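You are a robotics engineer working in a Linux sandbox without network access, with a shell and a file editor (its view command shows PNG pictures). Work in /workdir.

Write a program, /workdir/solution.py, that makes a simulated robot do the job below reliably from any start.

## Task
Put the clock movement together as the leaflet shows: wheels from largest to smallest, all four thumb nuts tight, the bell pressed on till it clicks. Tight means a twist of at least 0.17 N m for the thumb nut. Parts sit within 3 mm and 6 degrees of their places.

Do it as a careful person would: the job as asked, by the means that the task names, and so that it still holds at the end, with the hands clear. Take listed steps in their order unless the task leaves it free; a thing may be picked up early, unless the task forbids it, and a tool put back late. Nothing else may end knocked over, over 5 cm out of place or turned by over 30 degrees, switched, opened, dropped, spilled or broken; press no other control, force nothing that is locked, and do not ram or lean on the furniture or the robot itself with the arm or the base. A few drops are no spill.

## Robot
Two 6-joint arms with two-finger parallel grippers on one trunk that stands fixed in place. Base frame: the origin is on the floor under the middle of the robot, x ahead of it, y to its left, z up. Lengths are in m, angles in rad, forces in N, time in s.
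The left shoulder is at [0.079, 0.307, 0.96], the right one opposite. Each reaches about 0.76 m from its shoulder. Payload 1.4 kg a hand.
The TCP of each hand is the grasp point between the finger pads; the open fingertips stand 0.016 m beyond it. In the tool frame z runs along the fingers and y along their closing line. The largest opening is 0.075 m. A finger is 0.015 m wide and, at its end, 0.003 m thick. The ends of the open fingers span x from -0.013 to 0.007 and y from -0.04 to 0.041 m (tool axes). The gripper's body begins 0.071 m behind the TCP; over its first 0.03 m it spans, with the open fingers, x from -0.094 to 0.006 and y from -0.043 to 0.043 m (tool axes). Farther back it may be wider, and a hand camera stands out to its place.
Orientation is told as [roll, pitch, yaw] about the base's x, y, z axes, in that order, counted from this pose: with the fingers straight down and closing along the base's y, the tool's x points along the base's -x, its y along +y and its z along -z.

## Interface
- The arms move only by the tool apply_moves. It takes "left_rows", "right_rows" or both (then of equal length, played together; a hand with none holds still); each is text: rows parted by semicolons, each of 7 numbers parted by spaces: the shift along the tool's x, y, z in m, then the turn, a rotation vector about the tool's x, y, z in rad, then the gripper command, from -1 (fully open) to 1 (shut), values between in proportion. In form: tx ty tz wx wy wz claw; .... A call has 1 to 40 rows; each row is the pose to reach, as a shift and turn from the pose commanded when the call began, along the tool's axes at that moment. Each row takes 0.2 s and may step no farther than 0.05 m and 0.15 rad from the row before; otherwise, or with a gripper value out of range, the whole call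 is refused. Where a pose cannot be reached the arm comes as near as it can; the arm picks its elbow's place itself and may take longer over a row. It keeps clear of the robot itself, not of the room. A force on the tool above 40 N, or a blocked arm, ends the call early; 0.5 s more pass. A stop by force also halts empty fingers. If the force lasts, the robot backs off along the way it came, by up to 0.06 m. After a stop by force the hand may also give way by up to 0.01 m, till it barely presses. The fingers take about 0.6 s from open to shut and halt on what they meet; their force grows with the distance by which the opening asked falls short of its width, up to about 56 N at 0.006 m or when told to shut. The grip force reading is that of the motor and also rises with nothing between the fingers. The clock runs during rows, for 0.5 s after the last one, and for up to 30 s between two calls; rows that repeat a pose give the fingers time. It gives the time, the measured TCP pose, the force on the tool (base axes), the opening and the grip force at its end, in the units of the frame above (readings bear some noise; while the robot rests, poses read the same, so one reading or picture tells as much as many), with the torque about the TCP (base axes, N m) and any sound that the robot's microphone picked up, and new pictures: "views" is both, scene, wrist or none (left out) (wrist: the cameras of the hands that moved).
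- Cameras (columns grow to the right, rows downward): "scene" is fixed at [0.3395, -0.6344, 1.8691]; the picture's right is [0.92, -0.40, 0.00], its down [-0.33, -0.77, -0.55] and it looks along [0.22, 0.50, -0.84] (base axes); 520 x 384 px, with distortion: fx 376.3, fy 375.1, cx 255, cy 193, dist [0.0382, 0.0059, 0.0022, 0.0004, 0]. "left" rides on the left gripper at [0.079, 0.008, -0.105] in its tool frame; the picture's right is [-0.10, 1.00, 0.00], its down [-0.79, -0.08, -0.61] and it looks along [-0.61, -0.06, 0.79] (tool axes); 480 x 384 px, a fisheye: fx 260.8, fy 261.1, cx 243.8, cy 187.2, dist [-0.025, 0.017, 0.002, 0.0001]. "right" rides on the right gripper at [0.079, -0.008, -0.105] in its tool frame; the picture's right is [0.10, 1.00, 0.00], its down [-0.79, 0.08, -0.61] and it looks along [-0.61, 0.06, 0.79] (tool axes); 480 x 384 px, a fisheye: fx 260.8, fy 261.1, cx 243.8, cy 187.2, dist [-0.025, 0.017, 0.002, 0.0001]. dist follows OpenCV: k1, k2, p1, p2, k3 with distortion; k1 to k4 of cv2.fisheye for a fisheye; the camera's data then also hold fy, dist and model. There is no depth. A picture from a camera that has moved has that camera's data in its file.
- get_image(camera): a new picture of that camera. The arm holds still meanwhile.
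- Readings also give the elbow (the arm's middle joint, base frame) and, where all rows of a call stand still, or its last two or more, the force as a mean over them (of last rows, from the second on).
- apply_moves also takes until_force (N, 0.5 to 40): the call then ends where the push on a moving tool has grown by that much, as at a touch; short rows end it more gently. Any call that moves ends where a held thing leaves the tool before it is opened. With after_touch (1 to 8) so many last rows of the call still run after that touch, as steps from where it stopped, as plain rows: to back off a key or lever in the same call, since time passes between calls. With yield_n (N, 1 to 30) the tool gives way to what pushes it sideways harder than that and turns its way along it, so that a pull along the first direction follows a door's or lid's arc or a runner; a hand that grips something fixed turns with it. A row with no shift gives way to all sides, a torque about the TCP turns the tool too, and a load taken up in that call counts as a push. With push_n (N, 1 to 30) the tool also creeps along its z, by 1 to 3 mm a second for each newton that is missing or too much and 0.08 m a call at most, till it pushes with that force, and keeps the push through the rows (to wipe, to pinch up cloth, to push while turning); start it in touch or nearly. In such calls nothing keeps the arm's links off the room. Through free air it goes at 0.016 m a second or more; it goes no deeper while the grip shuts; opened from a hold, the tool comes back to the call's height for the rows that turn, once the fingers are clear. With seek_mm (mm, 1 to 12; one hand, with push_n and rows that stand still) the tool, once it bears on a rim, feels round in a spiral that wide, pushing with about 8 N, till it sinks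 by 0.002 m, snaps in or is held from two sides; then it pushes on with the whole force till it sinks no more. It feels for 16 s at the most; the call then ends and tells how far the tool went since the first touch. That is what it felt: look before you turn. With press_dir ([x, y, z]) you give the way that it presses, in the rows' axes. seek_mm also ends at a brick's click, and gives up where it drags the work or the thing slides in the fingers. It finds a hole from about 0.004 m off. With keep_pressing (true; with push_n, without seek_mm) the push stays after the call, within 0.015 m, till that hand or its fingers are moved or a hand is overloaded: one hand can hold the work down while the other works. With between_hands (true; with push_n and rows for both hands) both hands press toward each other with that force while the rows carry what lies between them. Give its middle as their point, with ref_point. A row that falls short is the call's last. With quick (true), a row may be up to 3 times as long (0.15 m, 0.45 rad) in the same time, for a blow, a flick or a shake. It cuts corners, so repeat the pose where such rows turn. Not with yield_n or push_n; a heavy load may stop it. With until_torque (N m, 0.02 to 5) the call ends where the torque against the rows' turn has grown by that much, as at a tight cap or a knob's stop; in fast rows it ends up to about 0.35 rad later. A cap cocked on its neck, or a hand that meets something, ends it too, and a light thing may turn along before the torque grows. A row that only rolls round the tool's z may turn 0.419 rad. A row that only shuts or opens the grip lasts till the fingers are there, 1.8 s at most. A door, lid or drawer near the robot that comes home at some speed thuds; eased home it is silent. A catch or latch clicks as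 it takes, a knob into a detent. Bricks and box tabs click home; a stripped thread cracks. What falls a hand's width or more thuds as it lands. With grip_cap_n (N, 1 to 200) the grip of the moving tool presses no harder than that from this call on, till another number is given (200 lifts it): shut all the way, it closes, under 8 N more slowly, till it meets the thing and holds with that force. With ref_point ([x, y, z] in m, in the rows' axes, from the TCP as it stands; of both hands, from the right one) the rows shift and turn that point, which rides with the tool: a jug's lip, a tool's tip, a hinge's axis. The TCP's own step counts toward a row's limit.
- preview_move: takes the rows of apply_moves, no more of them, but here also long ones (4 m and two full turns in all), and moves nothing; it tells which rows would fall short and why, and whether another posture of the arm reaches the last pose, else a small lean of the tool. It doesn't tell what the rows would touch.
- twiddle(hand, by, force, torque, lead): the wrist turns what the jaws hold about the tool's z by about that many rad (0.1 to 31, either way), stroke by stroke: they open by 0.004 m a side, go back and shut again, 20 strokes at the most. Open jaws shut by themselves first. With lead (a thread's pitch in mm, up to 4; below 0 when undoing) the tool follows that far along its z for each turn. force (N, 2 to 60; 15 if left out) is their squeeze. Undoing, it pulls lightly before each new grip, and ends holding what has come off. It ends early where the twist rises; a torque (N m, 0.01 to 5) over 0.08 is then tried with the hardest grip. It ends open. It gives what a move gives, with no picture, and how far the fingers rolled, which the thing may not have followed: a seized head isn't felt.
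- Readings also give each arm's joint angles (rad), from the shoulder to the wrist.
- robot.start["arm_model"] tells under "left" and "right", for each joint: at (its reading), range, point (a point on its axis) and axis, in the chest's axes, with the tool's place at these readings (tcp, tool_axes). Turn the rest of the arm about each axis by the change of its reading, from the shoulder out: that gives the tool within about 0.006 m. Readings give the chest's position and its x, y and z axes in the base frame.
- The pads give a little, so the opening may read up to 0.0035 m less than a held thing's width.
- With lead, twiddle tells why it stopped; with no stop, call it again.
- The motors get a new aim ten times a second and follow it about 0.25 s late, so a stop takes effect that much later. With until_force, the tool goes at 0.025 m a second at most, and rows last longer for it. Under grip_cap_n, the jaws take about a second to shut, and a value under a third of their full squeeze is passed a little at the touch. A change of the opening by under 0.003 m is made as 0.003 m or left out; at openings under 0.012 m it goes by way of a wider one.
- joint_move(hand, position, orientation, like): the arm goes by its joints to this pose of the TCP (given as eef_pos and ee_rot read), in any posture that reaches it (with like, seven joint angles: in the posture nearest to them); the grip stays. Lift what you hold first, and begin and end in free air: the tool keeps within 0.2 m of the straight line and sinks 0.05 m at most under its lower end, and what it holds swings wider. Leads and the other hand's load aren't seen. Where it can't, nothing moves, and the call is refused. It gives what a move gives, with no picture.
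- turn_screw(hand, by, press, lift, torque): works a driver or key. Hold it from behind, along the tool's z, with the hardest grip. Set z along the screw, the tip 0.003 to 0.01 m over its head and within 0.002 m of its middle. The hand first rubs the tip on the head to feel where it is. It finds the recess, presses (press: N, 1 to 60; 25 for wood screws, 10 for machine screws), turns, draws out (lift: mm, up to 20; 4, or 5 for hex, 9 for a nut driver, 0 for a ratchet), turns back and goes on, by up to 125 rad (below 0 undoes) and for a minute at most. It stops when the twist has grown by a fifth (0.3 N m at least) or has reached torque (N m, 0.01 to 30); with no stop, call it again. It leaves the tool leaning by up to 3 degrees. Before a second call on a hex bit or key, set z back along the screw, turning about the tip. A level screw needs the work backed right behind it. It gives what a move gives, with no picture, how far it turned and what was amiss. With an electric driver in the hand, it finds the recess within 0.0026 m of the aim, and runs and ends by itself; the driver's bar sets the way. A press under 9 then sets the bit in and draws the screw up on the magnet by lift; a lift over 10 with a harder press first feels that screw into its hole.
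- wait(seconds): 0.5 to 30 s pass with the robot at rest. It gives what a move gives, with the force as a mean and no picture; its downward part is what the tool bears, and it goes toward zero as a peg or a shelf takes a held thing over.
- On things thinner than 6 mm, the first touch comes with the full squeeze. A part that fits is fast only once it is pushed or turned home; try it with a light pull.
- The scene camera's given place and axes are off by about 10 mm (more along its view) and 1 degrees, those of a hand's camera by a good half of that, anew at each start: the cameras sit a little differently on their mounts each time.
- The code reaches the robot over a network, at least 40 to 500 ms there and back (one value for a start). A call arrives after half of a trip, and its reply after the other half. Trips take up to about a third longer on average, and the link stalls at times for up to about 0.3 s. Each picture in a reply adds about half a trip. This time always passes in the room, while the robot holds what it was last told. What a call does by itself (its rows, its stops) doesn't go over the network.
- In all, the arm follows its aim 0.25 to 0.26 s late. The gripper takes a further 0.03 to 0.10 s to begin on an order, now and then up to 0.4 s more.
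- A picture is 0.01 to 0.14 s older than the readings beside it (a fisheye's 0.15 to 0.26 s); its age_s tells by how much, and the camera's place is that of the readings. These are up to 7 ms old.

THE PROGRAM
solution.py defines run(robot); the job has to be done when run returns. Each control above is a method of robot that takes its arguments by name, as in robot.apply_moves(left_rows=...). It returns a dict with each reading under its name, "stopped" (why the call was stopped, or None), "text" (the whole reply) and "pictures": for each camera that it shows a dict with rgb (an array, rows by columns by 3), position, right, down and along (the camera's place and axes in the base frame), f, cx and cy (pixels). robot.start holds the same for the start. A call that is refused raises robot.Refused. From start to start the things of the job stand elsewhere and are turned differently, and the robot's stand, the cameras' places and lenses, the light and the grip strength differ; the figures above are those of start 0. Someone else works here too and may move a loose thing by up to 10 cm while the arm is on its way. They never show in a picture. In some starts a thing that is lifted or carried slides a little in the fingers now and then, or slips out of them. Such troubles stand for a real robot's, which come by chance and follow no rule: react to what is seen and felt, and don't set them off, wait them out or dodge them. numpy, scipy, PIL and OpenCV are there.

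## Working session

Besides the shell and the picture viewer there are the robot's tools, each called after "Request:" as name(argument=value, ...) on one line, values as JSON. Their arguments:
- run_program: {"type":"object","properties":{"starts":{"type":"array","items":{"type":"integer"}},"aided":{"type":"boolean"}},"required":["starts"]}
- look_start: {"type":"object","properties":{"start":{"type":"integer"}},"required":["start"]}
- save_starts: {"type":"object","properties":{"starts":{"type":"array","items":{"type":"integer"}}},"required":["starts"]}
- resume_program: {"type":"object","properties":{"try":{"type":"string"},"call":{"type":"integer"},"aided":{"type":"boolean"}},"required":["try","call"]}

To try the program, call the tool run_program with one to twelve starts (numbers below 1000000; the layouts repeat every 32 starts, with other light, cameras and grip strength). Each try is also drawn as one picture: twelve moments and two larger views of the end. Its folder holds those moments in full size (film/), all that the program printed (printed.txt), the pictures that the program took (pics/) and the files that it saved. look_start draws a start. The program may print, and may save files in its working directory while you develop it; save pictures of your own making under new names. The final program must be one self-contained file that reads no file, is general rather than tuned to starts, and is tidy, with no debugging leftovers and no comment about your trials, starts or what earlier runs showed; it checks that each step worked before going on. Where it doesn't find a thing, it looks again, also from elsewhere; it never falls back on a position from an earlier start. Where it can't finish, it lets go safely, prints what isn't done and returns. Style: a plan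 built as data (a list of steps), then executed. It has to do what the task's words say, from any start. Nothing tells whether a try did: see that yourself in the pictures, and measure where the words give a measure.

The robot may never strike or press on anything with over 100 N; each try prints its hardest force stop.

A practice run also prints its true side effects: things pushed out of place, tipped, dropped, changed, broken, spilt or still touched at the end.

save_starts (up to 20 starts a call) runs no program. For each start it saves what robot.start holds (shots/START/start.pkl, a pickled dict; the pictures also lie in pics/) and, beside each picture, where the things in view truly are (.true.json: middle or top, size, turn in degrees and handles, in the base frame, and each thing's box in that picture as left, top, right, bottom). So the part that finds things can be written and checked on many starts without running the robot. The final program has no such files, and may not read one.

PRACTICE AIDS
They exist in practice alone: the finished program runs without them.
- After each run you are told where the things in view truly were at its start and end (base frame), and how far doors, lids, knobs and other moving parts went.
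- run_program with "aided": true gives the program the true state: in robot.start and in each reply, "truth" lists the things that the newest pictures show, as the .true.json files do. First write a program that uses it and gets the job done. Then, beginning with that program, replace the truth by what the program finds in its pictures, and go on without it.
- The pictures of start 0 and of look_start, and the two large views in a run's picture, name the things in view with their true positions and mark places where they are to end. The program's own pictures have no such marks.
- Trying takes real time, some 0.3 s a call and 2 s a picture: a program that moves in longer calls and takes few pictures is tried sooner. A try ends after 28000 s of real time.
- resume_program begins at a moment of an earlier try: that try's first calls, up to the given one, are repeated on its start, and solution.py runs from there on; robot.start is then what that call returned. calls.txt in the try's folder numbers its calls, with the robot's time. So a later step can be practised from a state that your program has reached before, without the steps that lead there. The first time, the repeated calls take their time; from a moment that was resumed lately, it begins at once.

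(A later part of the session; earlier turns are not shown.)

View /workdir/tmp/a.png

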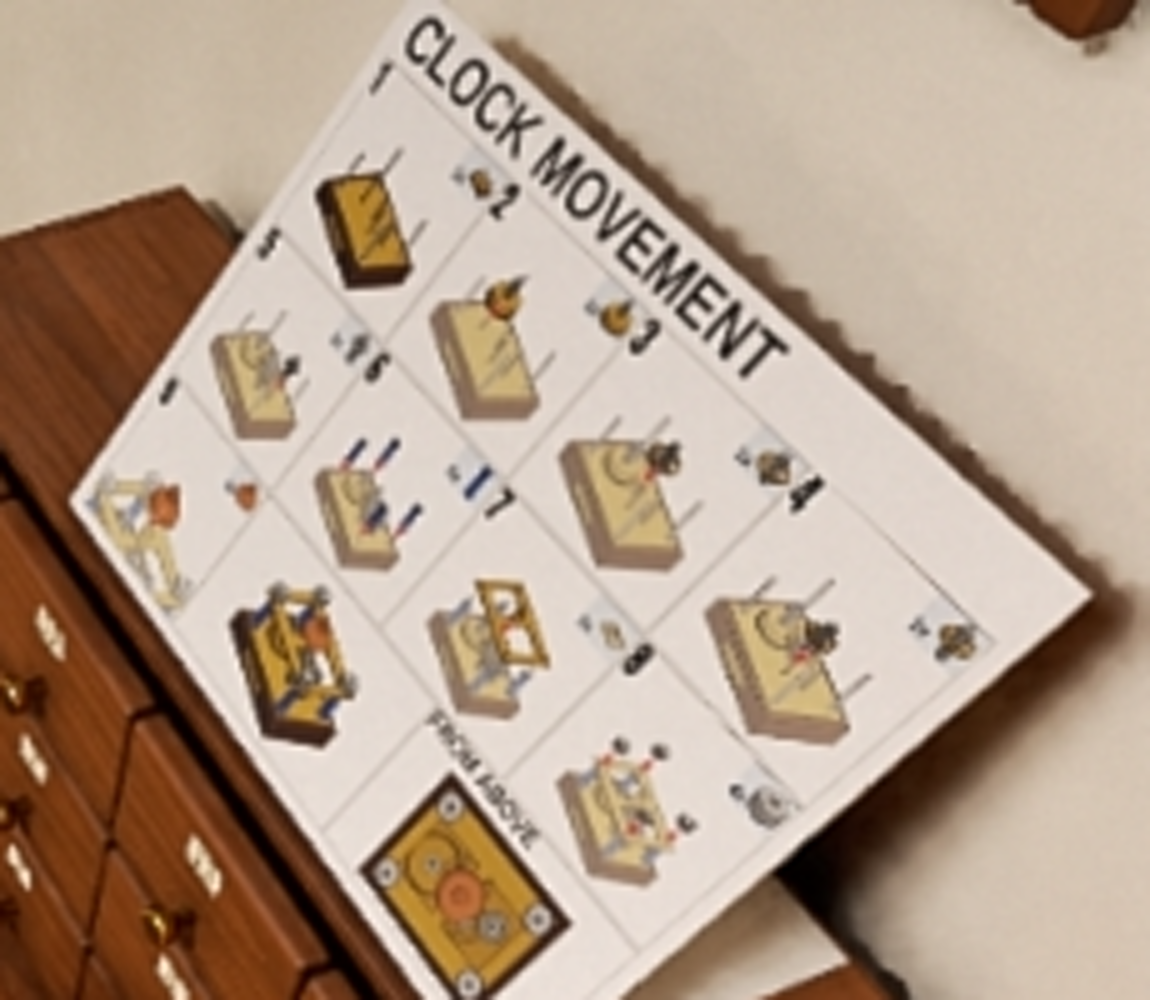

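View /workdir/tmp/b.png

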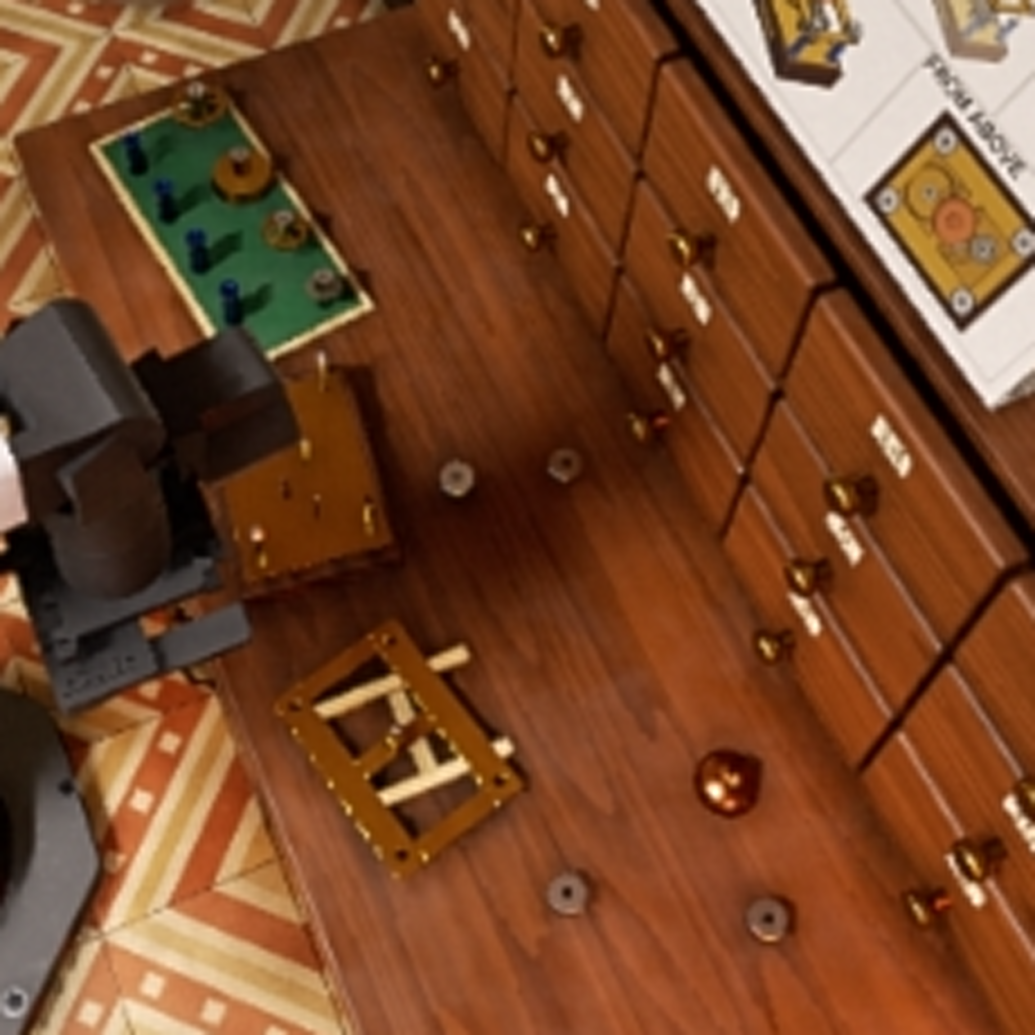

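View /workdir/tmp/c.png

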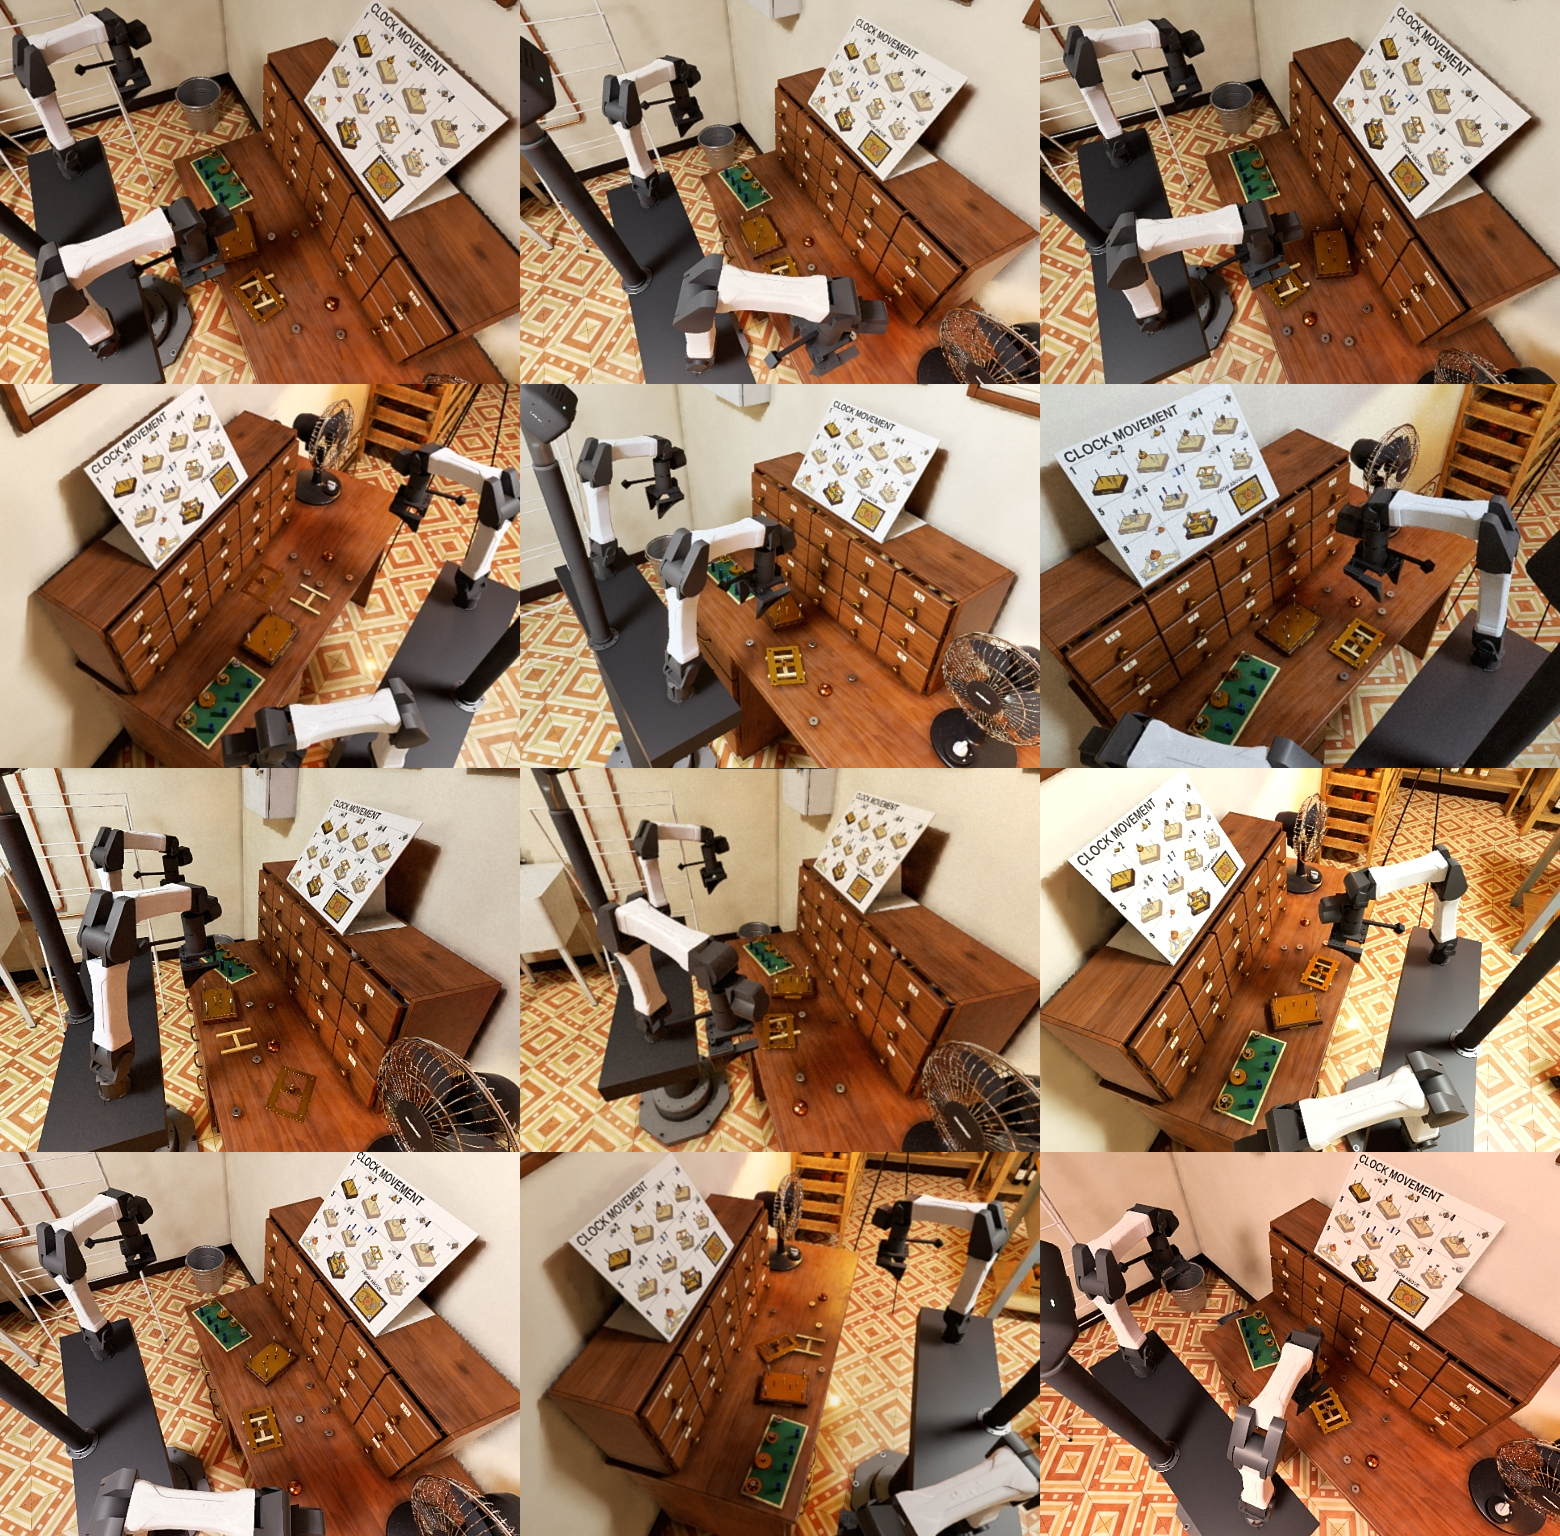

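```bash
cd /workdir; cat > tmp/tab.py <<'E'
import json,pickle,glob
for i in range(32):
    T={}
    for c in ['scene','left','right']:
        for t in json.load(open(f'shots/{i}/pics/000_{c}.true.json'))['things']:
            T[(t['name'],tuple(t['centre']))]=t
    s=pickle.load(open(f'shots/{i}/start.pkl','rb'))
    print('==',i,'L',s['left_eef_pos'],'R',s['right_eef_pos'],'chest',s['chest position'],'cam',s['pictures']['scene']['position'],s['pictures']['scene']['f'])
    out=[]
    for (n,c),t in sorted(T.items()):
        out.append(f"{n.replace('clock ','').replace('blued ','').replace('thumb ','')}({c[0]:.3f},{c[1]:.3f},{c[2]:.3f},{t['yaw']:.0f}{',tilt'+str(t['tilt']) if t['tilt'] else ''})")
    print('  '+' '.join(out))
E
python3 tmp/tab.py
```

```text
== 0 L [0.2973, 0.41, 1.023] R [0.298, -0.2587, 1.0199] chest [-0.0, 0.0001, 0.9599] cam [ 0.3395 -0.6344  1.8691] 376.3
  pillar(0.467,0.214,0.789,-82) pillar(0.475,0.158,0.789,-82) pillar(0.482,0.103,0.789,-82) pillar(0.489,0.047,0.789,-82) back plate(0.481,-0.107,0.803,-97) front plate(0.473,-0.311,0.786,-77) copper bell(0.665,-0.417,0.774,-54) large wheel(0.532,0.242,0.788,-82) middle wheel(0.552,0.094,0.788,-82) plate rest(0.488,-0.305,0.765,-90) small wheel(0.560,0.031,0.788,-82) spring barrel(0.542,0.166,0.788,-82) nut(0.535,-0.441,0.767,88) nut(0.591,-0.149,0.767,58) nut(0.643,-0.503,0.767,34) nut(0.669,-0.170,0.767,143)
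== 1 L [0.2503, 0.4808, 1.009] R [0.2731, -0.4437, 0.9847] chest [-0.0, -0.0002, 0.9599] cam [ 0.1234 -0.5985  1.7696] 317.9
  pillar(0.382,0.376,0.789,-84) pillar(0.388,0.321,0.789,-84) pillar(0.395,0.265,0.789,-84) pillar(0.401,0.209,0.789,-84) back plate(0.375,0.027,0.803,-91) front plate(0.376,-0.160,0.786,-97) copper bell(0.525,-0.074,0.774,27) green baize board(0.429,0.296,0.772,-84) large wheel(0.448,0.404,0.788,-84) middle wheel(0.464,0.255,0.788,-84) small wheel(0.471,0.192,0.788,-84) spring barrel(0.456,0.327,0.788,-84) nut(0.339,-0.278,0.767,-91) nut(0.468,-0.416,0.767,-141) nut(0.476,-0.304,0.767,-90) nut(0.478,-0.172,0.767,0)
== 2 L [0.3061, 0.3812, 0.9904] R [0.3239, -0.3306, 0.9914] chest [-0.0001, -0.0, 0.9601] cam [ 0.3023 -0.688   1.8477] 354.7
  pillar(0.439,0.048,0.789,-92) pillar(0.441,0.104,0.789,-92) pillar(0.442,0.160,0.789,-92) pillar(0.444,0.216,0.789,-92) back plate(0.603,-0.285,0.803,72) front plate(0.414,-0.305,0.786,104) copper bell(0.452,-0.442,0.774,-145) large wheel(0.512,0.234,0.788,-92) middle wheel(0.508,0.084,0.788,-92) plate rest(0.439,-0.310,0.765,-90) small wheel(0.507,0.021,0.788,-92) spring barrel(0.510,0.157,0.788,-92) nut(0.376,-0.450,0.767,109) nut(0.470,-0.510,0.767,103) nut(0.527,-0.545,0.767,58) nut(0.620,-0.485,0.767,56)
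== 3 L [0.2303, 0.4968, 1.0296] R [0.2865, -0.4214, 0.9844] chest [0.0001, -0.0, 0.9599] cam [0.1322 0.7561 2.1022] 475.3
  pillar(0.484,0.268,0.789,-94) pillar(0.488,0.324,0.789,-94) pillar(0.493,0.380,0.789,-94) pillar(0.497,0.436,0.789,-94) back plate(0.516,0.100,0.803,-92) front plate(0.659,-0.081,0.776,-88) copper bell(0.525,-0.305,0.774,26) green baize board(0.528,0.348,0.772,-94) large wheel(0.566,0.450,0.788,-94) middle wheel(0.555,0.301,0.788,-94) small wheel(0.550,0.238,0.788,-94) spring barrel(0.560,0.373,0.788,-94) nut(0.417,-0.256,0.767,-116) nut(0.489,-0.175,0.767,-3) nut(0.550,-0.195,0.767,107) nut(0.628,-0.234,0.767,-132)
== 4 L [0.3011, 0.3951, 0.9898] R [0.3109, -0.2424, 0.9916] chest [0.0001, 0.0001, 0.96] cam [-0.1576 -1.0063  1.8291] 441.9
  pillar(0.427,0.214,0.789,-88) pillar(0.430,0.158,0.789,-88) pillar(0.432,0.102,0.789,-88) pillar(0.434,0.047,0.789,-88) back plate(0.514,-0.123,0.803,76) front plate(0.384,-0.321,0.786,-118) copper bell(0.431,-0.456,0.774,-94) large wheel(0.495,0.237,0.788,-88) middle wheel(0.501,0.087,0.788,-88) plate rest(0.384,-0.321,0.765,-118) small wheel(0.503,0.024,0.788,-88) spring barrel(0.498,0.160,0.788,-88) nut(0.334,-0.522,0.767,-6) nut(0.343,-0.184,0.767,-42) nut(0.507,-0.301,0.767,146) nut(0.523,-0.471,0.767,29)
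== 5 L [0.286, 0.4301, 0.9892] R [0.3255, -0.2246, 0.9915] chest [0.0001, 0.0001, 0.96] cam [0.0108 0.4305 1.8164] 423.3
  pillar(0.436,0.243,0.789,-75) pillar(0.451,0.189,0.789,-75) pillar(0.465,0.135,0.789,-75) pillar(0.479,0.081,0.789,-75) back plate(0.534,-0.088,0.803,-87) front plate(0.358,-0.178,0.786,-86) copper bell(0.458,-0.300,0.774,150) large wheel(0.497,0.280,0.788,-75) middle wheel(0.535,0.135,0.788,-75) plate rest(0.358,-0.178,0.765,-86) small wheel(0.551,0.074,0.788,-75) spring barrel(0.517,0.206,0.788,-75) nut(0.319,-0.067,0.767,43) nut(0.370,-0.319,0.767,-160) nut(0.390,-0.393,0.767,57) nut(0.553,-0.276,0.767,-99)
== 6 L [0.2514, 0.4769, 0.9843] R [0.2635, -0.0761, 0.9863] chest [0.0001, -0.0001, 0.9599] cam [ 0.2228 -0.8571  1.5354] 330.7
  pillar(0.388,0.338,0.789,-69) pillar(0.409,0.286,0.789,-69) pillar(0.429,0.234,0.789,-69) pillar(0.449,0.182,0.789,-69) back plate(0.366,0.016,0.803,-97) front plate(0.484,-0.370,0.776,50) copper bell(0.490,-0.209,0.774,-97) large wheel(0.445,0.381,0.788,-69) middle wheel(0.499,0.242,0.788,-69) plate rest(0.388,-0.155,0.765,-90) small wheel(0.522,0.183,0.788,-69) spring barrel(0.473,0.310,0.788,-69) nut(0.327,-0.387,0.767,157) nut(0.424,-0.248,0.767,-141) nut(0.473,-0.009,0.767,66) nut(0.543,-0.037,0.767,-39)
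== 7 L [0.2926, 0.4151, 0.9907] R [0.2236, -0.5026, 0.9899] chest [0.0001, -0.0001, 0.9601] cam [ 0.2432 -0.9518  1.5683] 296.6
  pillar(0.440,0.185,0.789,-75) pillar(0.455,0.130,0.789,-75) pillar(0.469,0.076,0.789,-75) pillar(0.483,0.022,0.789,-75) back plate(0.537,-0.125,0.803,-16) front plate(0.425,-0.317,0.786,-104) copper bell(0.408,-0.577,0.774,52) large wheel(0.501,0.221,0.788,-75) middle wheel(0.539,0.076,0.788,-75) plate rest(0.438,-0.305,0.765,-90) small wheel(0.555,0.015,0.788,-75) spring barrel(0.521,0.147,0.788,-75) nut(0.436,-0.499,0.767,-89) nut(0.525,-0.274,0.767,-107) nut(0.533,-0.561,0.767,101) nut(0.622,-0.326,0.767,132)
== 8 L [0.2553, 0.4734, 0.9807] R [0.3115, -0.12, 0.9921] chest [-0.0, 0.0001, 0.9599] cam [0.2721 0.6092 1.8151] 353.5
  pillar(0.479,0.187,0.789,-90) pillar(0.480,0.243,0.789,-90) pillar(0.480,0.299,0.789,-90) pillar(0.480,0.355,0.789,-90) back plate(0.467,0.027,0.803,-149) front plate(0.440,-0.163,0.786,-94) copper bell(0.577,-0.394,0.774,-70) large wheel(0.548,0.374,0.788,-90) middle wheel(0.548,0.224,0.788,-90) plate rest(0.440,-0.163,0.765,-94) small wheel(0.547,0.161,0.788,-90) spring barrel(0.548,0.297,0.788,-90) nut(0.460,-0.307,0.767,-138) nut(0.550,-0.251,0.767,73) nut(0.607,-0.227,0.767,-15) nut(0.634,-0.119,0.767,-10)
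== 9 L [0.2362, 0.4926, 1.0285] R [0.2832, -0.4272, 0.9905] chest [0.0, -0.0, 0.9599] cam [ 0.2826 -0.5089  1.8192] 327.3
  pillar(0.435,0.410,0.789,-75) pillar(0.449,0.356,0.789,-75) pillar(0.463,0.301,0.789,-75) pillar(0.477,0.247,0.789,-75) back plate(0.594,0.082,0.803,21) front plate(0.462,-0.137,0.786,-99) copper bell(0.479,-0.339,0.774,-68) green baize board(0.493,0.337,0.772,-75) large wheel(0.495,0.446,0.788,-75) middle wheel(0.533,0.301,0.788,-75) small wheel(0.549,0.240,0.788,-75) spring barrel(0.515,0.372,0.788,-75) nut(0.590,-0.157,0.767,-102) nut(0.658,-0.237,0.767,-90) nut(0.683,-0.059,0.767,-173) nut(0.686,-0.162,0.767,69)
== 10 L [0.2512, 0.4765, 0.9901] R [0.2744, -0.4501, 0.9892] chest [0.0001, -0.0, 0.9599] cam [0.406  0.6357 1.8161] 349.1
  pillar(0.489,0.165,0.789,-94) pillar(0.493,0.221,0.789,-94) pillar(0.497,0.277,0.789,-94) pillar(0.501,0.333,0.789,-94) back plate(0.571,0.012,0.803,-171) front plate(0.653,-0.169,0.782,-133,tilt6) copper bell(0.541,-0.482,0.774,35) large wheel(0.570,0.348,0.788,-94) middle wheel(0.560,0.198,0.788,-94) plate rest(0.538,-0.205,0.765,-90) small wheel(0.555,0.135,0.788,-94) spring barrel(0.565,0.271,0.788,-94) nut(0.467,-0.105,0.767,-143) nut(0.521,-0.311,0.767,48) nut(0.573,-0.423,0.767,8) nut(0.719,-0.342,0.767,89)
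== 11 L [0.2674, 0.4546, 1.0108] R [0.2911, -0.1628, 0.9919] chest [-0.0002, 0.0002, 0.96] cam [ 0.0534 -0.4564  1.8461] 330.5
  pillar(0.387,0.124,0.789,-113) pillar(0.409,0.176,0.789,-113) pillar(0.431,0.227,0.789,-113) pillar(0.453,0.279,0.789,-113) back plate(0.486,-0.045,0.803,-2) front plate(0.440,-0.208,0.786,-109) copper bell(0.418,-0.422,0.774,3) large wheel(0.523,0.271,0.788,-113) middle wheel(0.465,0.133,0.788,-113) plate rest(0.440,-0.208,0.765,-109) small wheel(0.440,0.075,0.788,-113) spring barrel(0.493,0.200,0.788,-113) nut(0.316,-0.439,0.767,-102) nut(0.361,-0.365,0.767,5) nut(0.561,-0.364,0.767,-47) nut(0.570,-0.162,0.767,57)
== 12 L [0.2989, 0.1525, 0.9917] R [0.2676, -0.0592, 0.9913] chest [0.0001, 0.0001, 0.9599] cam [-0.3464 -0.7504  1.834 ] 473.7
  pillar(0.330,0.272,0.789,-111) pillar(0.350,0.324,0.789,-111) pillar(0.370,0.376,0.789,-111) pillar(0.390,0.429,0.789,-111) back plate(0.405,0.088,0.803,90) front plate(0.473,-0.144,0.776,-180) copper bell(0.343,-0.226,0.774,-101) large wheel(0.460,0.424,0.788,-111) middle wheel(0.407,0.283,0.788,-111) plate rest(0.338,-0.105,0.765,-90) small wheel(0.385,0.224,0.788,-111) spring barrel(0.433,0.352,0.788,-111) nut(0.310,-0.310,0.767,2) nut(0.416,-0.393,0.767,69) nut(0.425,-0.231,0.767,-41) nut(0.514,0.009,0.767,-70)
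== 13 L [0.2684, 0.454, 1.0196] R [0.2589, -0.4719, 0.985] chest [-0.0002, 0.0002, 0.9601] cam [0.1557 0.7427 2.1194] 514.6
  pillar(0.479,0.146,0.789,-97) pillar(0.486,0.201,0.789,-97) pillar(0.493,0.257,0.789,-97) pillar(0.500,0.313,0.789,-97) back plate(0.424,-0.016,0.803,-94) front plate(0.590,-0.178,0.776,9) copper bell(0.411,-0.509,0.774,-30) large wheel(0.570,0.324,0.788,-97) middle wheel(0.551,0.175,0.788,-97) plate rest(0.438,-0.205,0.765,-90) small wheel(0.543,0.113,0.788,-97) spring barrel(0.560,0.248,0.788,-97) nut(0.413,-0.406,0.767,99) nut(0.421,-0.318,0.767,-117) nut(0.558,-0.270,0.767,0) nut(0.628,-0.325,0.767,91)
== 14 L [0.28, 0.4393, 0.9848] R [0.3348, -0.2085, 0.9866] chest [-0.0, -0.0001, 0.96] cam [ 0.331  -0.5934  1.8203] 322.9
  pillar(0.499,0.111,0.789,-100) pillar(0.508,0.166,0.789,-100) pillar(0.517,0.222,0.789,-100) pillar(0.526,0.277,0.789,-100) back plate(0.477,-0.074,0.803,-90) front plate(0.478,-0.278,0.786,-102) copper bell(0.505,-0.413,0.774,-118) large wheel(0.597,0.285,0.788,-100) middle wheel(0.572,0.137,0.788,-100) plate rest(0.485,-0.262,0.765,-88) small wheel(0.562,0.075,0.788,-100) spring barrel(0.584,0.209,0.788,-100) nut(0.426,-0.445,0.767,-169) nut(0.445,-0.401,0.767,89) nut(0.608,-0.284,0.767,114) nut(0.649,-0.339,0.767,-35)
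== 15 L [0.2476, 0.483, 1.0229] R [0.2777, -0.4424, 0.9933] chest [-0.0001, -0.0001, 0.96] cam [ 0.3197 -0.7299  1.6828] 337.8
  pillar(0.416,0.425,0.789,-85) pillar(0.421,0.369,0.789,-85) pillar(0.426,0.313,0.789,-85) pillar(0.432,0.257,0.789,-85) back plate(0.489,0.066,0.803,148) front plate(0.594,-0.333,0.776,84) copper bell(0.479,-0.196,0.774,-25) green baize board(0.461,0.344,0.772,-85) large wheel(0.481,0.451,0.788,-85) middle wheel(0.496,0.302,0.788,-85) small wheel(0.502,0.239,0.788,-85) spring barrel(0.489,0.374,0.788,-85) nut(0.401,-0.282,0.767,-164) nut(0.402,-0.191,0.767,50) nut(0.476,-0.346,0.767,-71) nut(0.600,-0.063,0.767,72)
== 16 L [0.2918, 0.4158, 0.9884] R [0.3052, -0.2501, 0.9916] chest [-0.0001, 0.0, 0.96] cam [ 0.0997 -0.4055  2.3282] 514.6
  pillar(0.418,0.056,0.789,-93) pillar(0.421,0.112,0.789,-93) pillar(0.423,0.168,0.789,-93) pillar(0.426,0.224,0.789,-93) back plate(0.478,-0.116,0.803,18) front plate(0.451,-0.319,0.786,-79) copper bell(0.466,-0.552,0.774,79) large wheel(0.495,0.240,0.788,-93) middle wheel(0.488,0.090,0.788,-93) plate rest(0.451,-0.319,0.765,-79) small wheel(0.485,0.027,0.788,-93) spring barrel(0.491,0.163,0.788,-93) nut(0.451,-0.455,0.767,49) nut(0.549,-0.240,0.767,-66) nut(0.598,-0.345,0.767,-5) nut(0.610,-0.175,0.767,-79)
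== 17 L [0.2885, 0.4233, 0.9884] R [0.2817, -0.1787, 1.0233] chest [-0.0, 0.0001, 0.96] cam [ 0.3067 -0.2772  2.0031] 362.2
  pillar(0.441,0.128,0.789,-117) pillar(0.467,0.178,0.789,-117) pillar(0.492,0.228,0.789,-117) pillar(0.518,0.277,0.789,-117) back plate(0.503,-0.083,0.803,-179) front plate(0.412,-0.288,0.786,-89) copper bell(0.586,-0.322,0.774,-37) large wheel(0.588,0.264,0.788,-117) middle wheel(0.519,0.131,0.788,-117) plate rest(0.412,-0.288,0.765,-89) small wheel(0.490,0.075,0.788,-117) spring barrel(0.552,0.196,0.788,-117) nut(0.415,-0.435,0.767,-62) nut(0.548,-0.461,0.767,30) nut(0.555,-0.392,0.767,-48) nut(0.629,-0.146,0.767,142)
== 18 L [0.2999, 0.1505, 0.9916] R [0.2763, -0.4434, 0.9887] chest [-0.0, -0.0001, 0.96] cam [0.1985 0.3089 1.9224] 353.8
  pillar(0.390,0.326,0.789,-89) pillar(0.390,0.382,0.789,-89) pillar(0.391,0.270,0.789,-89) pillar(0.392,0.214,0.789,-89) back plate(0.530,0.025,0.803,-133) front plate(0.422,-0.184,0.786,103,tilt1) copper bell(0.482,-0.364,0.774,-93) green baize board(0.429,0.298,0.772,-89) large wheel(0.457,0.403,0.788,-89) middle wheel(0.459,0.253,0.788,-89) small wheel(0.460,0.190,0.788,-89) spring barrel(0.458,0.326,0.788,-89) nut(0.395,-0.052,0.767,37) nut(0.401,-0.393,0.767,-143) nut(0.540,-0.185,0.767,-167) nut(0.587,-0.155,0.767,93)
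== 19 L [0.2829, 0.4276, 0.9824] R [0.2873, -0.1699, 0.9861] chest [-0.0002, 0.0001, 0.9598] cam [ 0.1134 -1.1539  1.7214] 440.7
  pillar(0.439,0.067,0.789,-103) pillar(0.452,0.121,0.789,-103) pillar(0.465,0.176,0.789,-103) pillar(0.477,0.230,0.789,-103) back plate(0.424,-0.104,0.803,-85) front plate(0.535,-0.289,0.776,74) copper bell(0.561,-0.453,0.774,145) large wheel(0.548,0.235,0.788,-103) middle wheel(0.514,0.088,0.788,-103) plate rest(0.388,-0.305,0.765,-90) small wheel(0.500,0.027,0.788,-103) spring barrel(0.531,0.160,0.788,-103) nut(0.324,-0.190,0.767,-85) nut(0.331,-0.475,0.767,-101) nut(0.338,-0.394,0.767,68) nut(0.436,-0.442,0.767,-81)
== 20 L [0.2621, 0.4666, 0.9892] R [0.2625, -0.4594, 1.0262] chest [-0.0001, -0.0, 0.96] cam [ 0.3256 -0.738   1.6599] 319.1
  pillar(0.468,0.150,0.789,-98) pillar(0.475,0.205,0.789,-98) pillar(0.483,0.261,0.789,-98) pillar(0.491,0.316,0.789,-98) back plate(0.643,-0.003,0.803,-167) front plate(0.507,-0.201,0.786,-96) copper bell(0.686,-0.137,0.774,-98) green baize board(0.517,0.227,0.772,-98) large wheel(0.561,0.327,0.788,-98) middle wheel(0.540,0.178,0.788,-98) small wheel(0.532,0.116,0.788,-98) spring barrel(0.550,0.250,0.788,-98) nut(0.475,-0.409,0.767,-80) nut(0.547,-0.323,0.767,60) nut(0.644,-0.403,0.767,-177) nut(0.666,-0.197,0.767,107)
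== 21 L [0.2374, 0.4867, 1.027] R [0.2814, -0.4338, 1.012] chest [0.0, -0.0001, 0.96] cam [0.0883 0.829  2.0117] 434.0Traceback (most recent call last):
  File "/workdir/tmp/tab.py", line 11, in <module>
    out.append(f"{n.replace('clock ','').replace('blued ','').replace('thumb ','')}({c[0]:.3f},{c[1]:.3f},{c[2]:.3f},{t['yaw']:.0f}{',tilt'+str(t['tilt']) if t['tilt'] else ''})")
                                                                                                                      ~^^^^^^^
KeyError: 'yaw'
```

Request:
look_start(start=5)

```text
time: 0.0
left_eef_pos: [0.286, 0.4301, 0.9892]
left_ee_rot: [0.009, -0.004, 0.0]
left_contact_force: [-0.3, -0.2, -0.6]
left_ft_torque: [0.02, -0.03, 0.02]
left_opening: 0.0751
left_grasp_force: 0.0
left_joint angles: [-0.447, 0.099, 0.0, 1.684, 1.353, 1.578, -0.445]
left_elbow: [0.102, 0.3198, 1.2231]
right_eef_pos: [0.3255, -0.2246, 0.9915]
right_ee_rot: [0.01, -0.011, 0.0]
right_contact_force: [-0.2, -0.3, 0.4]
right_ft_torque: [0.0, 0.0, 0.01]
right_opening: 0.0751
right_grasp_force: 0.2
right_joint angles: [0.234, 0.166, 0.0, 1.597, 1.367, 1.562, 0.234]
right_elbow: [0.1221, -0.2849, 1.2199]
chest position: [0.0001, 0.0001, 0.96]
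chest axes: [[1.0, -0.0002, 0.0], [0.0002, 1.0, 0.0], [0.0, 0.0, 1.0]]
pictures: runs/003_start5/pics/000_scene.png, runs/003_start5/pics/000_right.png, runs/003_start5/pics/000_left.png
```

```bash
cd /workdir; sed -i "s/t\['yaw'\]/t.get('yaw',999)/; s/if t\['tilt'\]/if t.get('tilt')/" tmp/tab.py; python3 tmp/tab.py | tail -22; python3 - <<'E'
import json
seen={}
for i in range(32):
    for c in ['scene','left','right']:
        for t in json.load(open(f'/workdir/shots/{i}/pics/000_{c}.true.json'))['things']:
            seen.setdefault(t['name'],set()).add((tuple(t.get('size',())),tuple(sorted(t.keys()))))
for k,v in seen.items(): print(k,v)
E
```

```text
== 21 L [0.2374, 0.4867, 1.027] R [0.2814, -0.4338, 1.012] chest [0.0, -0.0001, 0.96] cam [0.0883 0.829  2.0117] 434.0
  pillar(0.483,0.399,0.789,-77) pillar(0.495,0.345,0.789,-77) pillar(0.508,0.290,0.789,-77) pillar(0.521,0.236,0.789,-77) back plate(0.460,0.086,0.803,-2) front plate(0.566,-0.109,0.776,-103) copper bell(0.378,-0.248,0.774,54) desk fan vanes(0.653,-0.600,1.025,999) large wheel(0.544,0.434,0.788,-77) middle wheel(0.578,0.288,0.788,-77) small wheel(0.593,0.227,0.788,-77) spring barrel(0.562,0.359,0.788,-77) nut(0.385,-0.354,0.767,-134) nut(0.450,-0.287,0.767,-131) nut(0.455,-0.201,0.767,-94) nut(0.564,-0.302,0.767,103)
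== 22 L [0.2285, 0.5031, 1.0089] R [0.2895, -0.4172, 0.9851] chest [0.0, 0.0001, 0.9602] cam [ 0.2115 -0.4807  1.8256] 352.4
  pillar(0.444,0.253,0.789,-91) pillar(0.445,0.309,0.789,-91) pillar(0.446,0.365,0.789,-91) pillar(0.446,0.421,0.789,-91) back plate(0.474,0.071,0.803,-85) front plate(0.628,0.022,0.776,-86) copper bell(0.515,-0.270,0.774,3) green baize board(0.483,0.336,0.772,-91) large wheel(0.515,0.440,0.788,-91) middle wheel(0.513,0.290,0.788,-91) small wheel(0.512,0.227,0.788,-91) spring barrel(0.514,0.363,0.788,-91) nut(0.456,-0.220,0.767,-109) nut(0.535,-0.335,0.767,-82) nut(0.576,-0.196,0.767,-43) nut(0.606,-0.319,0.767,80)
== 23 L [0.2762, 0.4432, 0.984] R [0.2872, -0.1688, 1.0249] chest [-0.0, -0.0002, 0.96] cam [-0.0422 -0.5247  1.7385] 328.6
  pillar(0.373,0.327,0.789,-85) pillar(0.378,0.271,0.789,-85) pillar(0.383,0.215,0.789,-85) pillar(0.388,0.160,0.789,-85) back plate(0.387,-0.006,0.803,-98) front plate(0.517,-0.253,0.776,99) copper bell(0.550,-0.072,0.774,79) large wheel(0.438,0.353,0.788,-85) middle wheel(0.452,0.204,0.788,-85) plate rest(0.388,-0.205,0.765,-90) small wheel(0.458,0.141,0.788,-85) spring barrel(0.445,0.276,0.788,-85) nut(0.334,-0.320,0.767,83) nut(0.348,-0.421,0.767,102) nut(0.421,-0.408,0.767,-22) nut(0.513,-0.406,0.767,-103)
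== 24 L [0.2608, 0.0859, 0.9922] R [0.2877, -0.1696, 1.0288] chest [0.0001, -0.0001, 0.96] cam [0.2954 0.0358 2.0237] 431.6
  pillar(0.323,0.170,0.789,-92) pillar(0.324,0.226,0.789,-92) pillar(0.326,0.282,0.789,-92) pillar(0.328,0.338,0.789,-92) back plate(0.446,-0.015,0.803,134) front plate(0.388,-0.205,0.786,-90) copper bell(0.414,-0.339,0.774,106) large wheel(0.396,0.356,0.788,-92) middle wheel(0.392,0.206,0.788,-92) plate rest(0.388,-0.205,0.765,-90) small wheel(0.390,0.143,0.788,-92) spring barrel(0.394,0.279,0.788,-92) nut(0.382,-0.436,0.767,102) nut(0.445,-0.492,0.767,-10) nut(0.516,-0.197,0.767,82) nut(0.528,-0.449,0.767,40)
== 25 L [0.3406, 0.2418, 0.9918] R [0.2943, -0.4069, 0.9891] chest [-0.0001, -0.0001, 0.96] cam [ 0.0371 -0.4266  1.8026] 370.7
  pillar(0.324,0.413,0.789,-86) pillar(0.327,0.357,0.789,-86) pillar(0.331,0.301,0.789,-86) pillar(0.334,0.245,0.789,-86) back plate(0.433,0.112,0.803,7) front plate(0.372,-0.146,0.786,-91) copper bell(0.494,-0.290,0.774,-155) green baize board(0.367,0.330,0.772,-86) large wheel(0.390,0.437,0.788,-86) middle wheel(0.400,0.287,0.788,-86) small wheel(0.403,0.224,0.788,-86) spring barrel(0.395,0.360,0.788,-86) nut(0.459,0.006,0.767,78) nut(0.463,-0.102,0.767,-59) nut(0.512,-0.024,0.767,75) nut(0.559,-0.081,0.767,-35)
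== 26 L [0.2775, 0.4429, 0.9842] R [0.3032, -0.1428, 0.9913] chest [-0.0001, -0.0001, 0.9602] cam [-0.6081  0.9695  2.0833] 514.6
  pillar(0.427,0.247,0.789,-81) pillar(0.436,0.192,0.789,-81) pillar(0.444,0.137,0.789,-81) pillar(0.453,0.081,0.789,-81) back plate(0.361,-0.073,0.803,-92) front plate(0.544,-0.147,0.776,-60) copper bell(0.486,-0.433,0.774,166) large wheel(0.491,0.278,0.788,-81) middle wheel(0.514,0.130,0.788,-81) plate rest(0.388,-0.255,0.765,-90) small wheel(0.524,0.067,0.788,-81) spring barrel(0.503,0.202,0.788,-81) nut(0.389,-0.330,0.767,132) nut(0.414,-0.399,0.767,-141) nut(0.520,-0.289,0.767,-87) nut(0.568,-0.321,0.767,105)
== 27 L [0.2972, 0.4074, 0.9882] R [0.3163, -0.2349, 0.9913] chest [0.0001, 0.0001, 0.96] cam [ 0.2068 -0.2314  2.02  ] 466.6
  pillar(0.429,0.172,0.789,-89) pillar(0.431,0.116,0.789,-89) pillar(0.432,0.060,0.789,-89) pillar(0.433,0.004,0.789,-89) back plate(0.614,-0.059,0.803,-93) front plate(0.425,-0.313,0.786,75) copper bell(0.578,-0.440,0.774,-164) large wheel(0.497,0.193,0.788,-89) middle wheel(0.500,0.044,0.788,-89) plate rest(0.417,-0.326,0.765,-108) small wheel(0.502,-0.019,0.788,-89) spring barrel(0.499,0.116,0.788,-89) nut(0.487,-0.179,0.767,-148) nut(0.513,-0.528,0.767,131) nut(0.538,-0.361,0.767,176) nut(0.594,-0.293,0.767,112)
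== 28 L [0.2486, 0.4782, 0.9898] R [0.2743, -0.4458, 0.9899] chest [0.0, -0.0001, 0.96] cam [0.3542 0.5591 1.8512] 364.5
  pillar(0.470,0.181,0.789,-102) pillar(0.482,0.236,0.789,-102) pillar(0.493,0.291,0.789,-102) pillar(0.504,0.346,0.789,-102) back plate(0.618,0.015,0.803,173) front plate(0.495,-0.149,0.786,-4) copper bell(0.638,-0.337,0.774,-32) green baize board(0.524,0.255,0.772,-102) large wheel(0.575,0.351,0.788,-102) middle wheel(0.544,0.205,0.788,-102) small wheel(0.532,0.143,0.788,-102) spring barrel(0.559,0.276,0.788,-102) nut(0.421,-0.394,0.767,-40) nut(0.423,-0.294,0.767,-93) nut(0.570,-0.364,0.767,120) nut(0.635,-0.109,0.767,1)
== 29 L [0.259, 0.4686, 0.9898] R [0.2491, -0.1085, 1.0311] chest [-0.0, -0.0, 0.9601] cam [0.1791 0.5216 1.8312] 370.6
  pillar(0.400,0.089,0.789,-92) pillar(0.402,0.145,0.789,-92) pillar(0.404,0.201,0.789,-92) pillar(0.407,0.257,0.789,-92) back plate(0.614,0.112,0.803,-87) front plate(0.433,-0.151,0.786,-88) copper bell(0.538,-0.139,0.774,6) large wheel(0.475,0.274,0.788,-92) middle wheel(0.469,0.124,0.788,-92) plate rest(0.432,-0.135,0.765,-85) small wheel(0.467,0.061,0.788,-92) spring barrel(0.472,0.197,0.788,-92) nut(0.388,-0.357,0.767,-82) nut(0.394,-0.258,0.767,-16) nut(0.436,-0.332,0.767,-56) nut(0.504,-0.302,0.767,-36)
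== 30 L [0.31, 0.1204, 0.9916] R [0.2727, -0.4511, 0.9895] chest [0.0002, 0.0001, 0.9599] cam [0.1679 0.7254 2.0762] 437.2
  pillar(0.375,0.170,0.789,-91) pillar(0.376,0.226,0.789,-91) pillar(0.377,0.282,0.789,-91) pillar(0.378,0.338,0.789,-91) back plate(0.608,0.036,0.803,73) front plate(0.464,-0.191,0.786,-14) copper bell(0.429,-0.510,0.774,99) green baize board(0.414,0.252,0.772,-91) large wheel(0.446,0.357,0.788,-91) middle wheel(0.444,0.207,0.788,-91) small wheel(0.443,0.144,0.788,-91) spring barrel(0.445,0.280,0.788,-91) nut(0.452,-0.328,0.767,-103) nut(0.524,-0.414,0.767,-60) nut(0.595,-0.115,0.767,-8) nut(0.616,-0.175,0.767,157)
== 31 L [0.2892, 0.4197, 0.9903] R [0.3093, -0.2447, 0.9914] chest [0.0001, 0.0002, 0.96] cam [ 0.2039 -0.1197  2.0398] 460.7
  pillar(0.366,0.118,0.789,-97) pillar(0.372,0.173,0.789,-97) pillar(0.379,0.229,0.789,-97) pillar(0.386,0.285,0.789,-97) back plate(0.426,-0.059,0.803,13) front plate(0.391,-0.237,0.786,85) copper bell(0.524,-0.376,0.774,-81) large wheel(0.456,0.296,0.788,-97) middle wheel(0.438,0.147,0.788,-97) plate rest(0.422,-0.263,0.765,-93) small wheel(0.430,0.085,0.788,-97) spring barrel(0.446,0.220,0.788,-97) nut(0.321,-0.430,0.767,108) nut(0.370,-0.507,0.767,52) nut(0.550,-0.167,0.767,-8) nut(0.574,-0.485,0.767,116)
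clock back plate {((0.164, 0.12, 0.087), ('box', 'centre', 'foot_top_z', 'name', 'size', 'tilt', 'yaw'))}
spring barrel {((0.052, 0.049, 0.04), ('centre', 'foot_top_z', 'name', 'size', 'tilt', 'yaw')), ((0.052, 0.049, 0.04), ('box', 'centre', 'foot_top_z', 'name', 'size', 'tilt', 'yaw'))}
large wheel {((0.045, 0.043, 0.04), ('centre', 'foot_top_z', 'name', 'size', 'tilt', 'yaw')), ((0.045, 0.043, 0.04), ('box', 'centre', 'foot_top_z', 'name', 'size', 'tilt', 'yaw'))}
middle wheel {((0.037, 0.035, 0.04), ('centre', 'foot_top_z', 'name', 'size', 'tilt', 'yaw')), ((0.037, 0.035, 0.04), ('box', 'centre', 'foot_top_z', 'name', 'size', 'tilt', 'yaw'))}
small wheel {((0.029, 0.028, 0.04), ('centre', 'foot_top_z', 'name', 'size', 'tilt', 'yaw')), ((0.029, 0.028, 0.04), ('box', 'centre', 'foot_top_z', 'name', 'size', 'tilt', 'yaw'))}
blued pillar {((0.016, 0.016, 0.042), ('centre', 'foot_top_z', 'name', 'size', 'tilt', 'yaw')), ((0.016, 0.016, 0.042), ('box', 'centre', 'foot_top_z', 'name', 'size', 'tilt', 'yaw'))}
clock front plate {((0.144, 0.102, 0.033), ('box', 'centre', 'foot_top_z', 'name', 'size', 'tilt', 'yaw')), ((0.144, 0.102, 0.033), ('centre', 'foot_top_z', 'name', 'size', 'tilt', 'yaw'))}
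thumb nut {((0.025, 0.025, 0.014), ('centre', 'foot_top_z', 'name', 'size', 'tilt', 'yaw')), ((0.025, 0.025, 0.014), ('box', 'centre', 'foot_top_z', 'name', 'size', 'tilt', 'yaw'))}
copper bell {((0.044, 0.042, 0.028), ('centre', 'foot_top_z', 'name', 'size', 'tilt', 'yaw')), ((0.044, 0.042, 0.028), ('box', 'centre', 'foot_top_z', 'name', 'size', 'tilt', 'yaw'))}
plate rest {((0.08, 0.112, 0.01), ('box', 'centre', 'foot_top_z', 'name', 'size', 'tilt', 'yaw'))}
green baize board {((0.26, 0.124, 0.024), ('box', 'centre', 'foot_top_z', 'name', 'size', 'tilt', 'yaw'))}
desk fan vanes {((), ('axis', 'box', 'centre', 'moves', 'name', 'now', 'pivot', 'shut_open'))}
```

View /workdir/runs/003_start5/pics/000_scene.png

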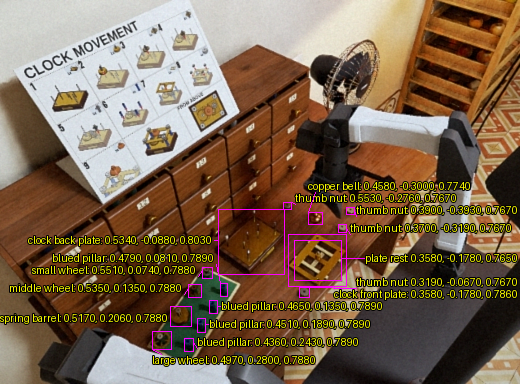

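```bash
mkdir -p /workdir/dev; cd /workdir/dev; cat > kin0.py <<'E'
import numpy as np, pickle
from scipy.spatial.transform import Rotation as Ro
np.set_printoptions(precision=4,suppress=True,linewidth=150)
def fk(m,q):
    R=np.eye(3);t=np.zeros(3);pts=[];axs=[]
    for p,a,q0,qi in zip(m['point'],m['axis'],m['at'],q):
        p=np.array(p);a=np.array(a)
        pts.append(R@p+t);axs.append(R@a)
        if not a.any(): continue
        Ri=Ro.from_rotvec(a/np.linalg.norm(a)*(qi-q0)).as_matrix()
        t=t+R@(p-Ri@p);R=R@Ri
    return R@np.array(m['tcp'])+t,R@np.array(m['tool_axes']).T,np.array(pts),np.array(axs)
if __name__=='__main__':
  for i in [0,1,6,12]:
    s=pickle.load(open(f'../shots/{i}/start.pkl','rb'))
    for h in ['left','right']:
        m=s['arm_model'][h]
        p,R,pts,axs=fk(m,[0,0,0,np.pi/2,np.pi/2,np.pi/2,0])
        print(i,h,p,'\n',pts.ravel(),'\n',axs.ravel(),R.ravel())
E
python3 kin0.py
```

```text
0 left [0.2811 0.3    0.0837] 
 [ 0.06    0.3    -0.0409  0.08    0.3     0.      0.08    0.3     0.      0.08    0.3     0.264   0.325   0.3     0.324   0.3645  0.3     0.25
  0.325   0.3     0.2147] 
 [ 0.      0.     -1.     -0.      1.      0.      0.      0.      0.     -0.      1.     -0.     -0.      1.     -0.      1.      0.      0.0001
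 -0.0001  0.      1.    ] [-1.     -0.      0.0001 -0.      1.     -0.     -0.     -0.     -1.    ]
0 right [ 0.281  -0.3     0.0837] 
 [ 0.06   -0.3    -0.0409  0.08   -0.3     0.      0.08   -0.3     0.      0.08   -0.2999  0.264   0.325  -0.3     0.324   0.3645 -0.3     0.25
  0.325  -0.3     0.2147] 
 [ 0.      0.      1.     -0.      1.      0.      0.      0.      0.     -0.      1.     -0.     -0.      1.     -0.     -1.     -0.     -0.0001
  0.      0.     -1.    ] [-1.      0.      0.      0.0001  1.      0.     -0.0001 -0.0001 -1.    ]
1 left [0.2809 0.3    0.0837] 
 [ 0.06    0.3    -0.0409  0.08    0.3    -0.      0.08    0.3    -0.      0.08    0.2999  0.264   0.325   0.3     0.324   0.3645  0.3     0.2499
  0.325   0.3     0.2146] 
 [ 0.      0.     -1.     -0.0001  1.      0.      0.      0.      0.     -0.0001  1.      0.     -0.0001  1.      0.      1.      0.     -0.0001
  0.0002  0.      1.    ] [-1.     -0.0001 -0.0002 -0.0001  1.     -0.      0.0002 -0.     -1.    ]
1 right [ 0.281  -0.3     0.0838] 
 [ 0.06   -0.3    -0.0409  0.08   -0.3     0.      0.08   -0.3     0.      0.08   -0.3     0.264   0.325  -0.3     0.3241  0.3644 -0.3     0.25
  0.325  -0.3     0.2148] 
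 [ 0.      0.      1.      0.0001  1.      0.      0.      0.      0.      0.0001  1.     -0.      0.0001  1.     -0.     -1.      0.0001 -0.0001
  0.0001 -0.0001 -1.    ] [-1.      0.0002  0.0001  0.0001  1.     -0.0001 -0.0001 -0.0001 -1.    ]
6 left [0.281  0.3    0.0837] 
 [ 0.06    0.3    -0.0409  0.08    0.3     0.      0.08    0.3     0.      0.0801  0.2999  0.264   0.325   0.3     0.324   0.3645  0.3     0.25
  0.325   0.3     0.2147] 
 [ 0.      0.     -1.      0.0001  1.      0.      0.      0.      0.      0.0001  1.     -0.      0.0001  1.      0.      1.     -0.     -0.0001
  0.0001  0.0001  1.    ] [-1.      0.0001 -0.0001  0.0001  1.     -0.0001  0.0002 -0.0001 -1.    ]
6 right [ 0.281  -0.3     0.0837] 
 [ 0.06   -0.3    -0.0409  0.08   -0.3     0.      0.08   -0.3     0.      0.08   -0.3     0.264   0.325  -0.3     0.324   0.3645 -0.3     0.25
  0.325  -0.3     0.2147] 
 [ 0.      0.      1.      0.      1.      0.      0.      0.      0.      0.      1.     -0.      0.      1.     -0.     -1.      0.     -0.0002
  0.0001  0.0001 -1.    ] [-1.     -0.      0.0001  0.      1.      0.0001 -0.0001  0.0001 -1.    ]
12 left [0.281  0.3    0.0837] 
 [ 0.06    0.3    -0.0409  0.08    0.3    -0.      0.08    0.3    -0.      0.0801  0.3     0.264   0.325   0.2999  0.324   0.3645  0.3     0.25
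  0.325   0.3     0.2147] 
 [ 0.      0.     -1.      0.      1.      0.      0.      0.      0.      0.      1.      0.      0.      1.      0.      1.     -0.     -0.
  0.0001  0.      1.    ] [-1.      0.0001 -0.0001  0.0001  1.     -0.      0.0001 -0.     -1.    ]
12 right [ 0.2811 -0.3     0.0837] 
 [ 0.06   -0.3    -0.0409  0.08   -0.3    -0.      0.08   -0.3    -0.      0.08   -0.2999  0.264   0.325  -0.2999  0.324   0.3645 -0.3     0.25
  0.325  -0.3     0.2147] 
 [ 0.      0.      1.     -0.0001  1.      0.      0.      0.      0.     -0.0001  1.     -0.     -0.0001  1.      0.     -1.     -0.0001 -0.
  0.      0.     -1.    ] [-1.     -0.0001  0.     -0.0001  1.      0.     -0.      0.     -1.    ]
```

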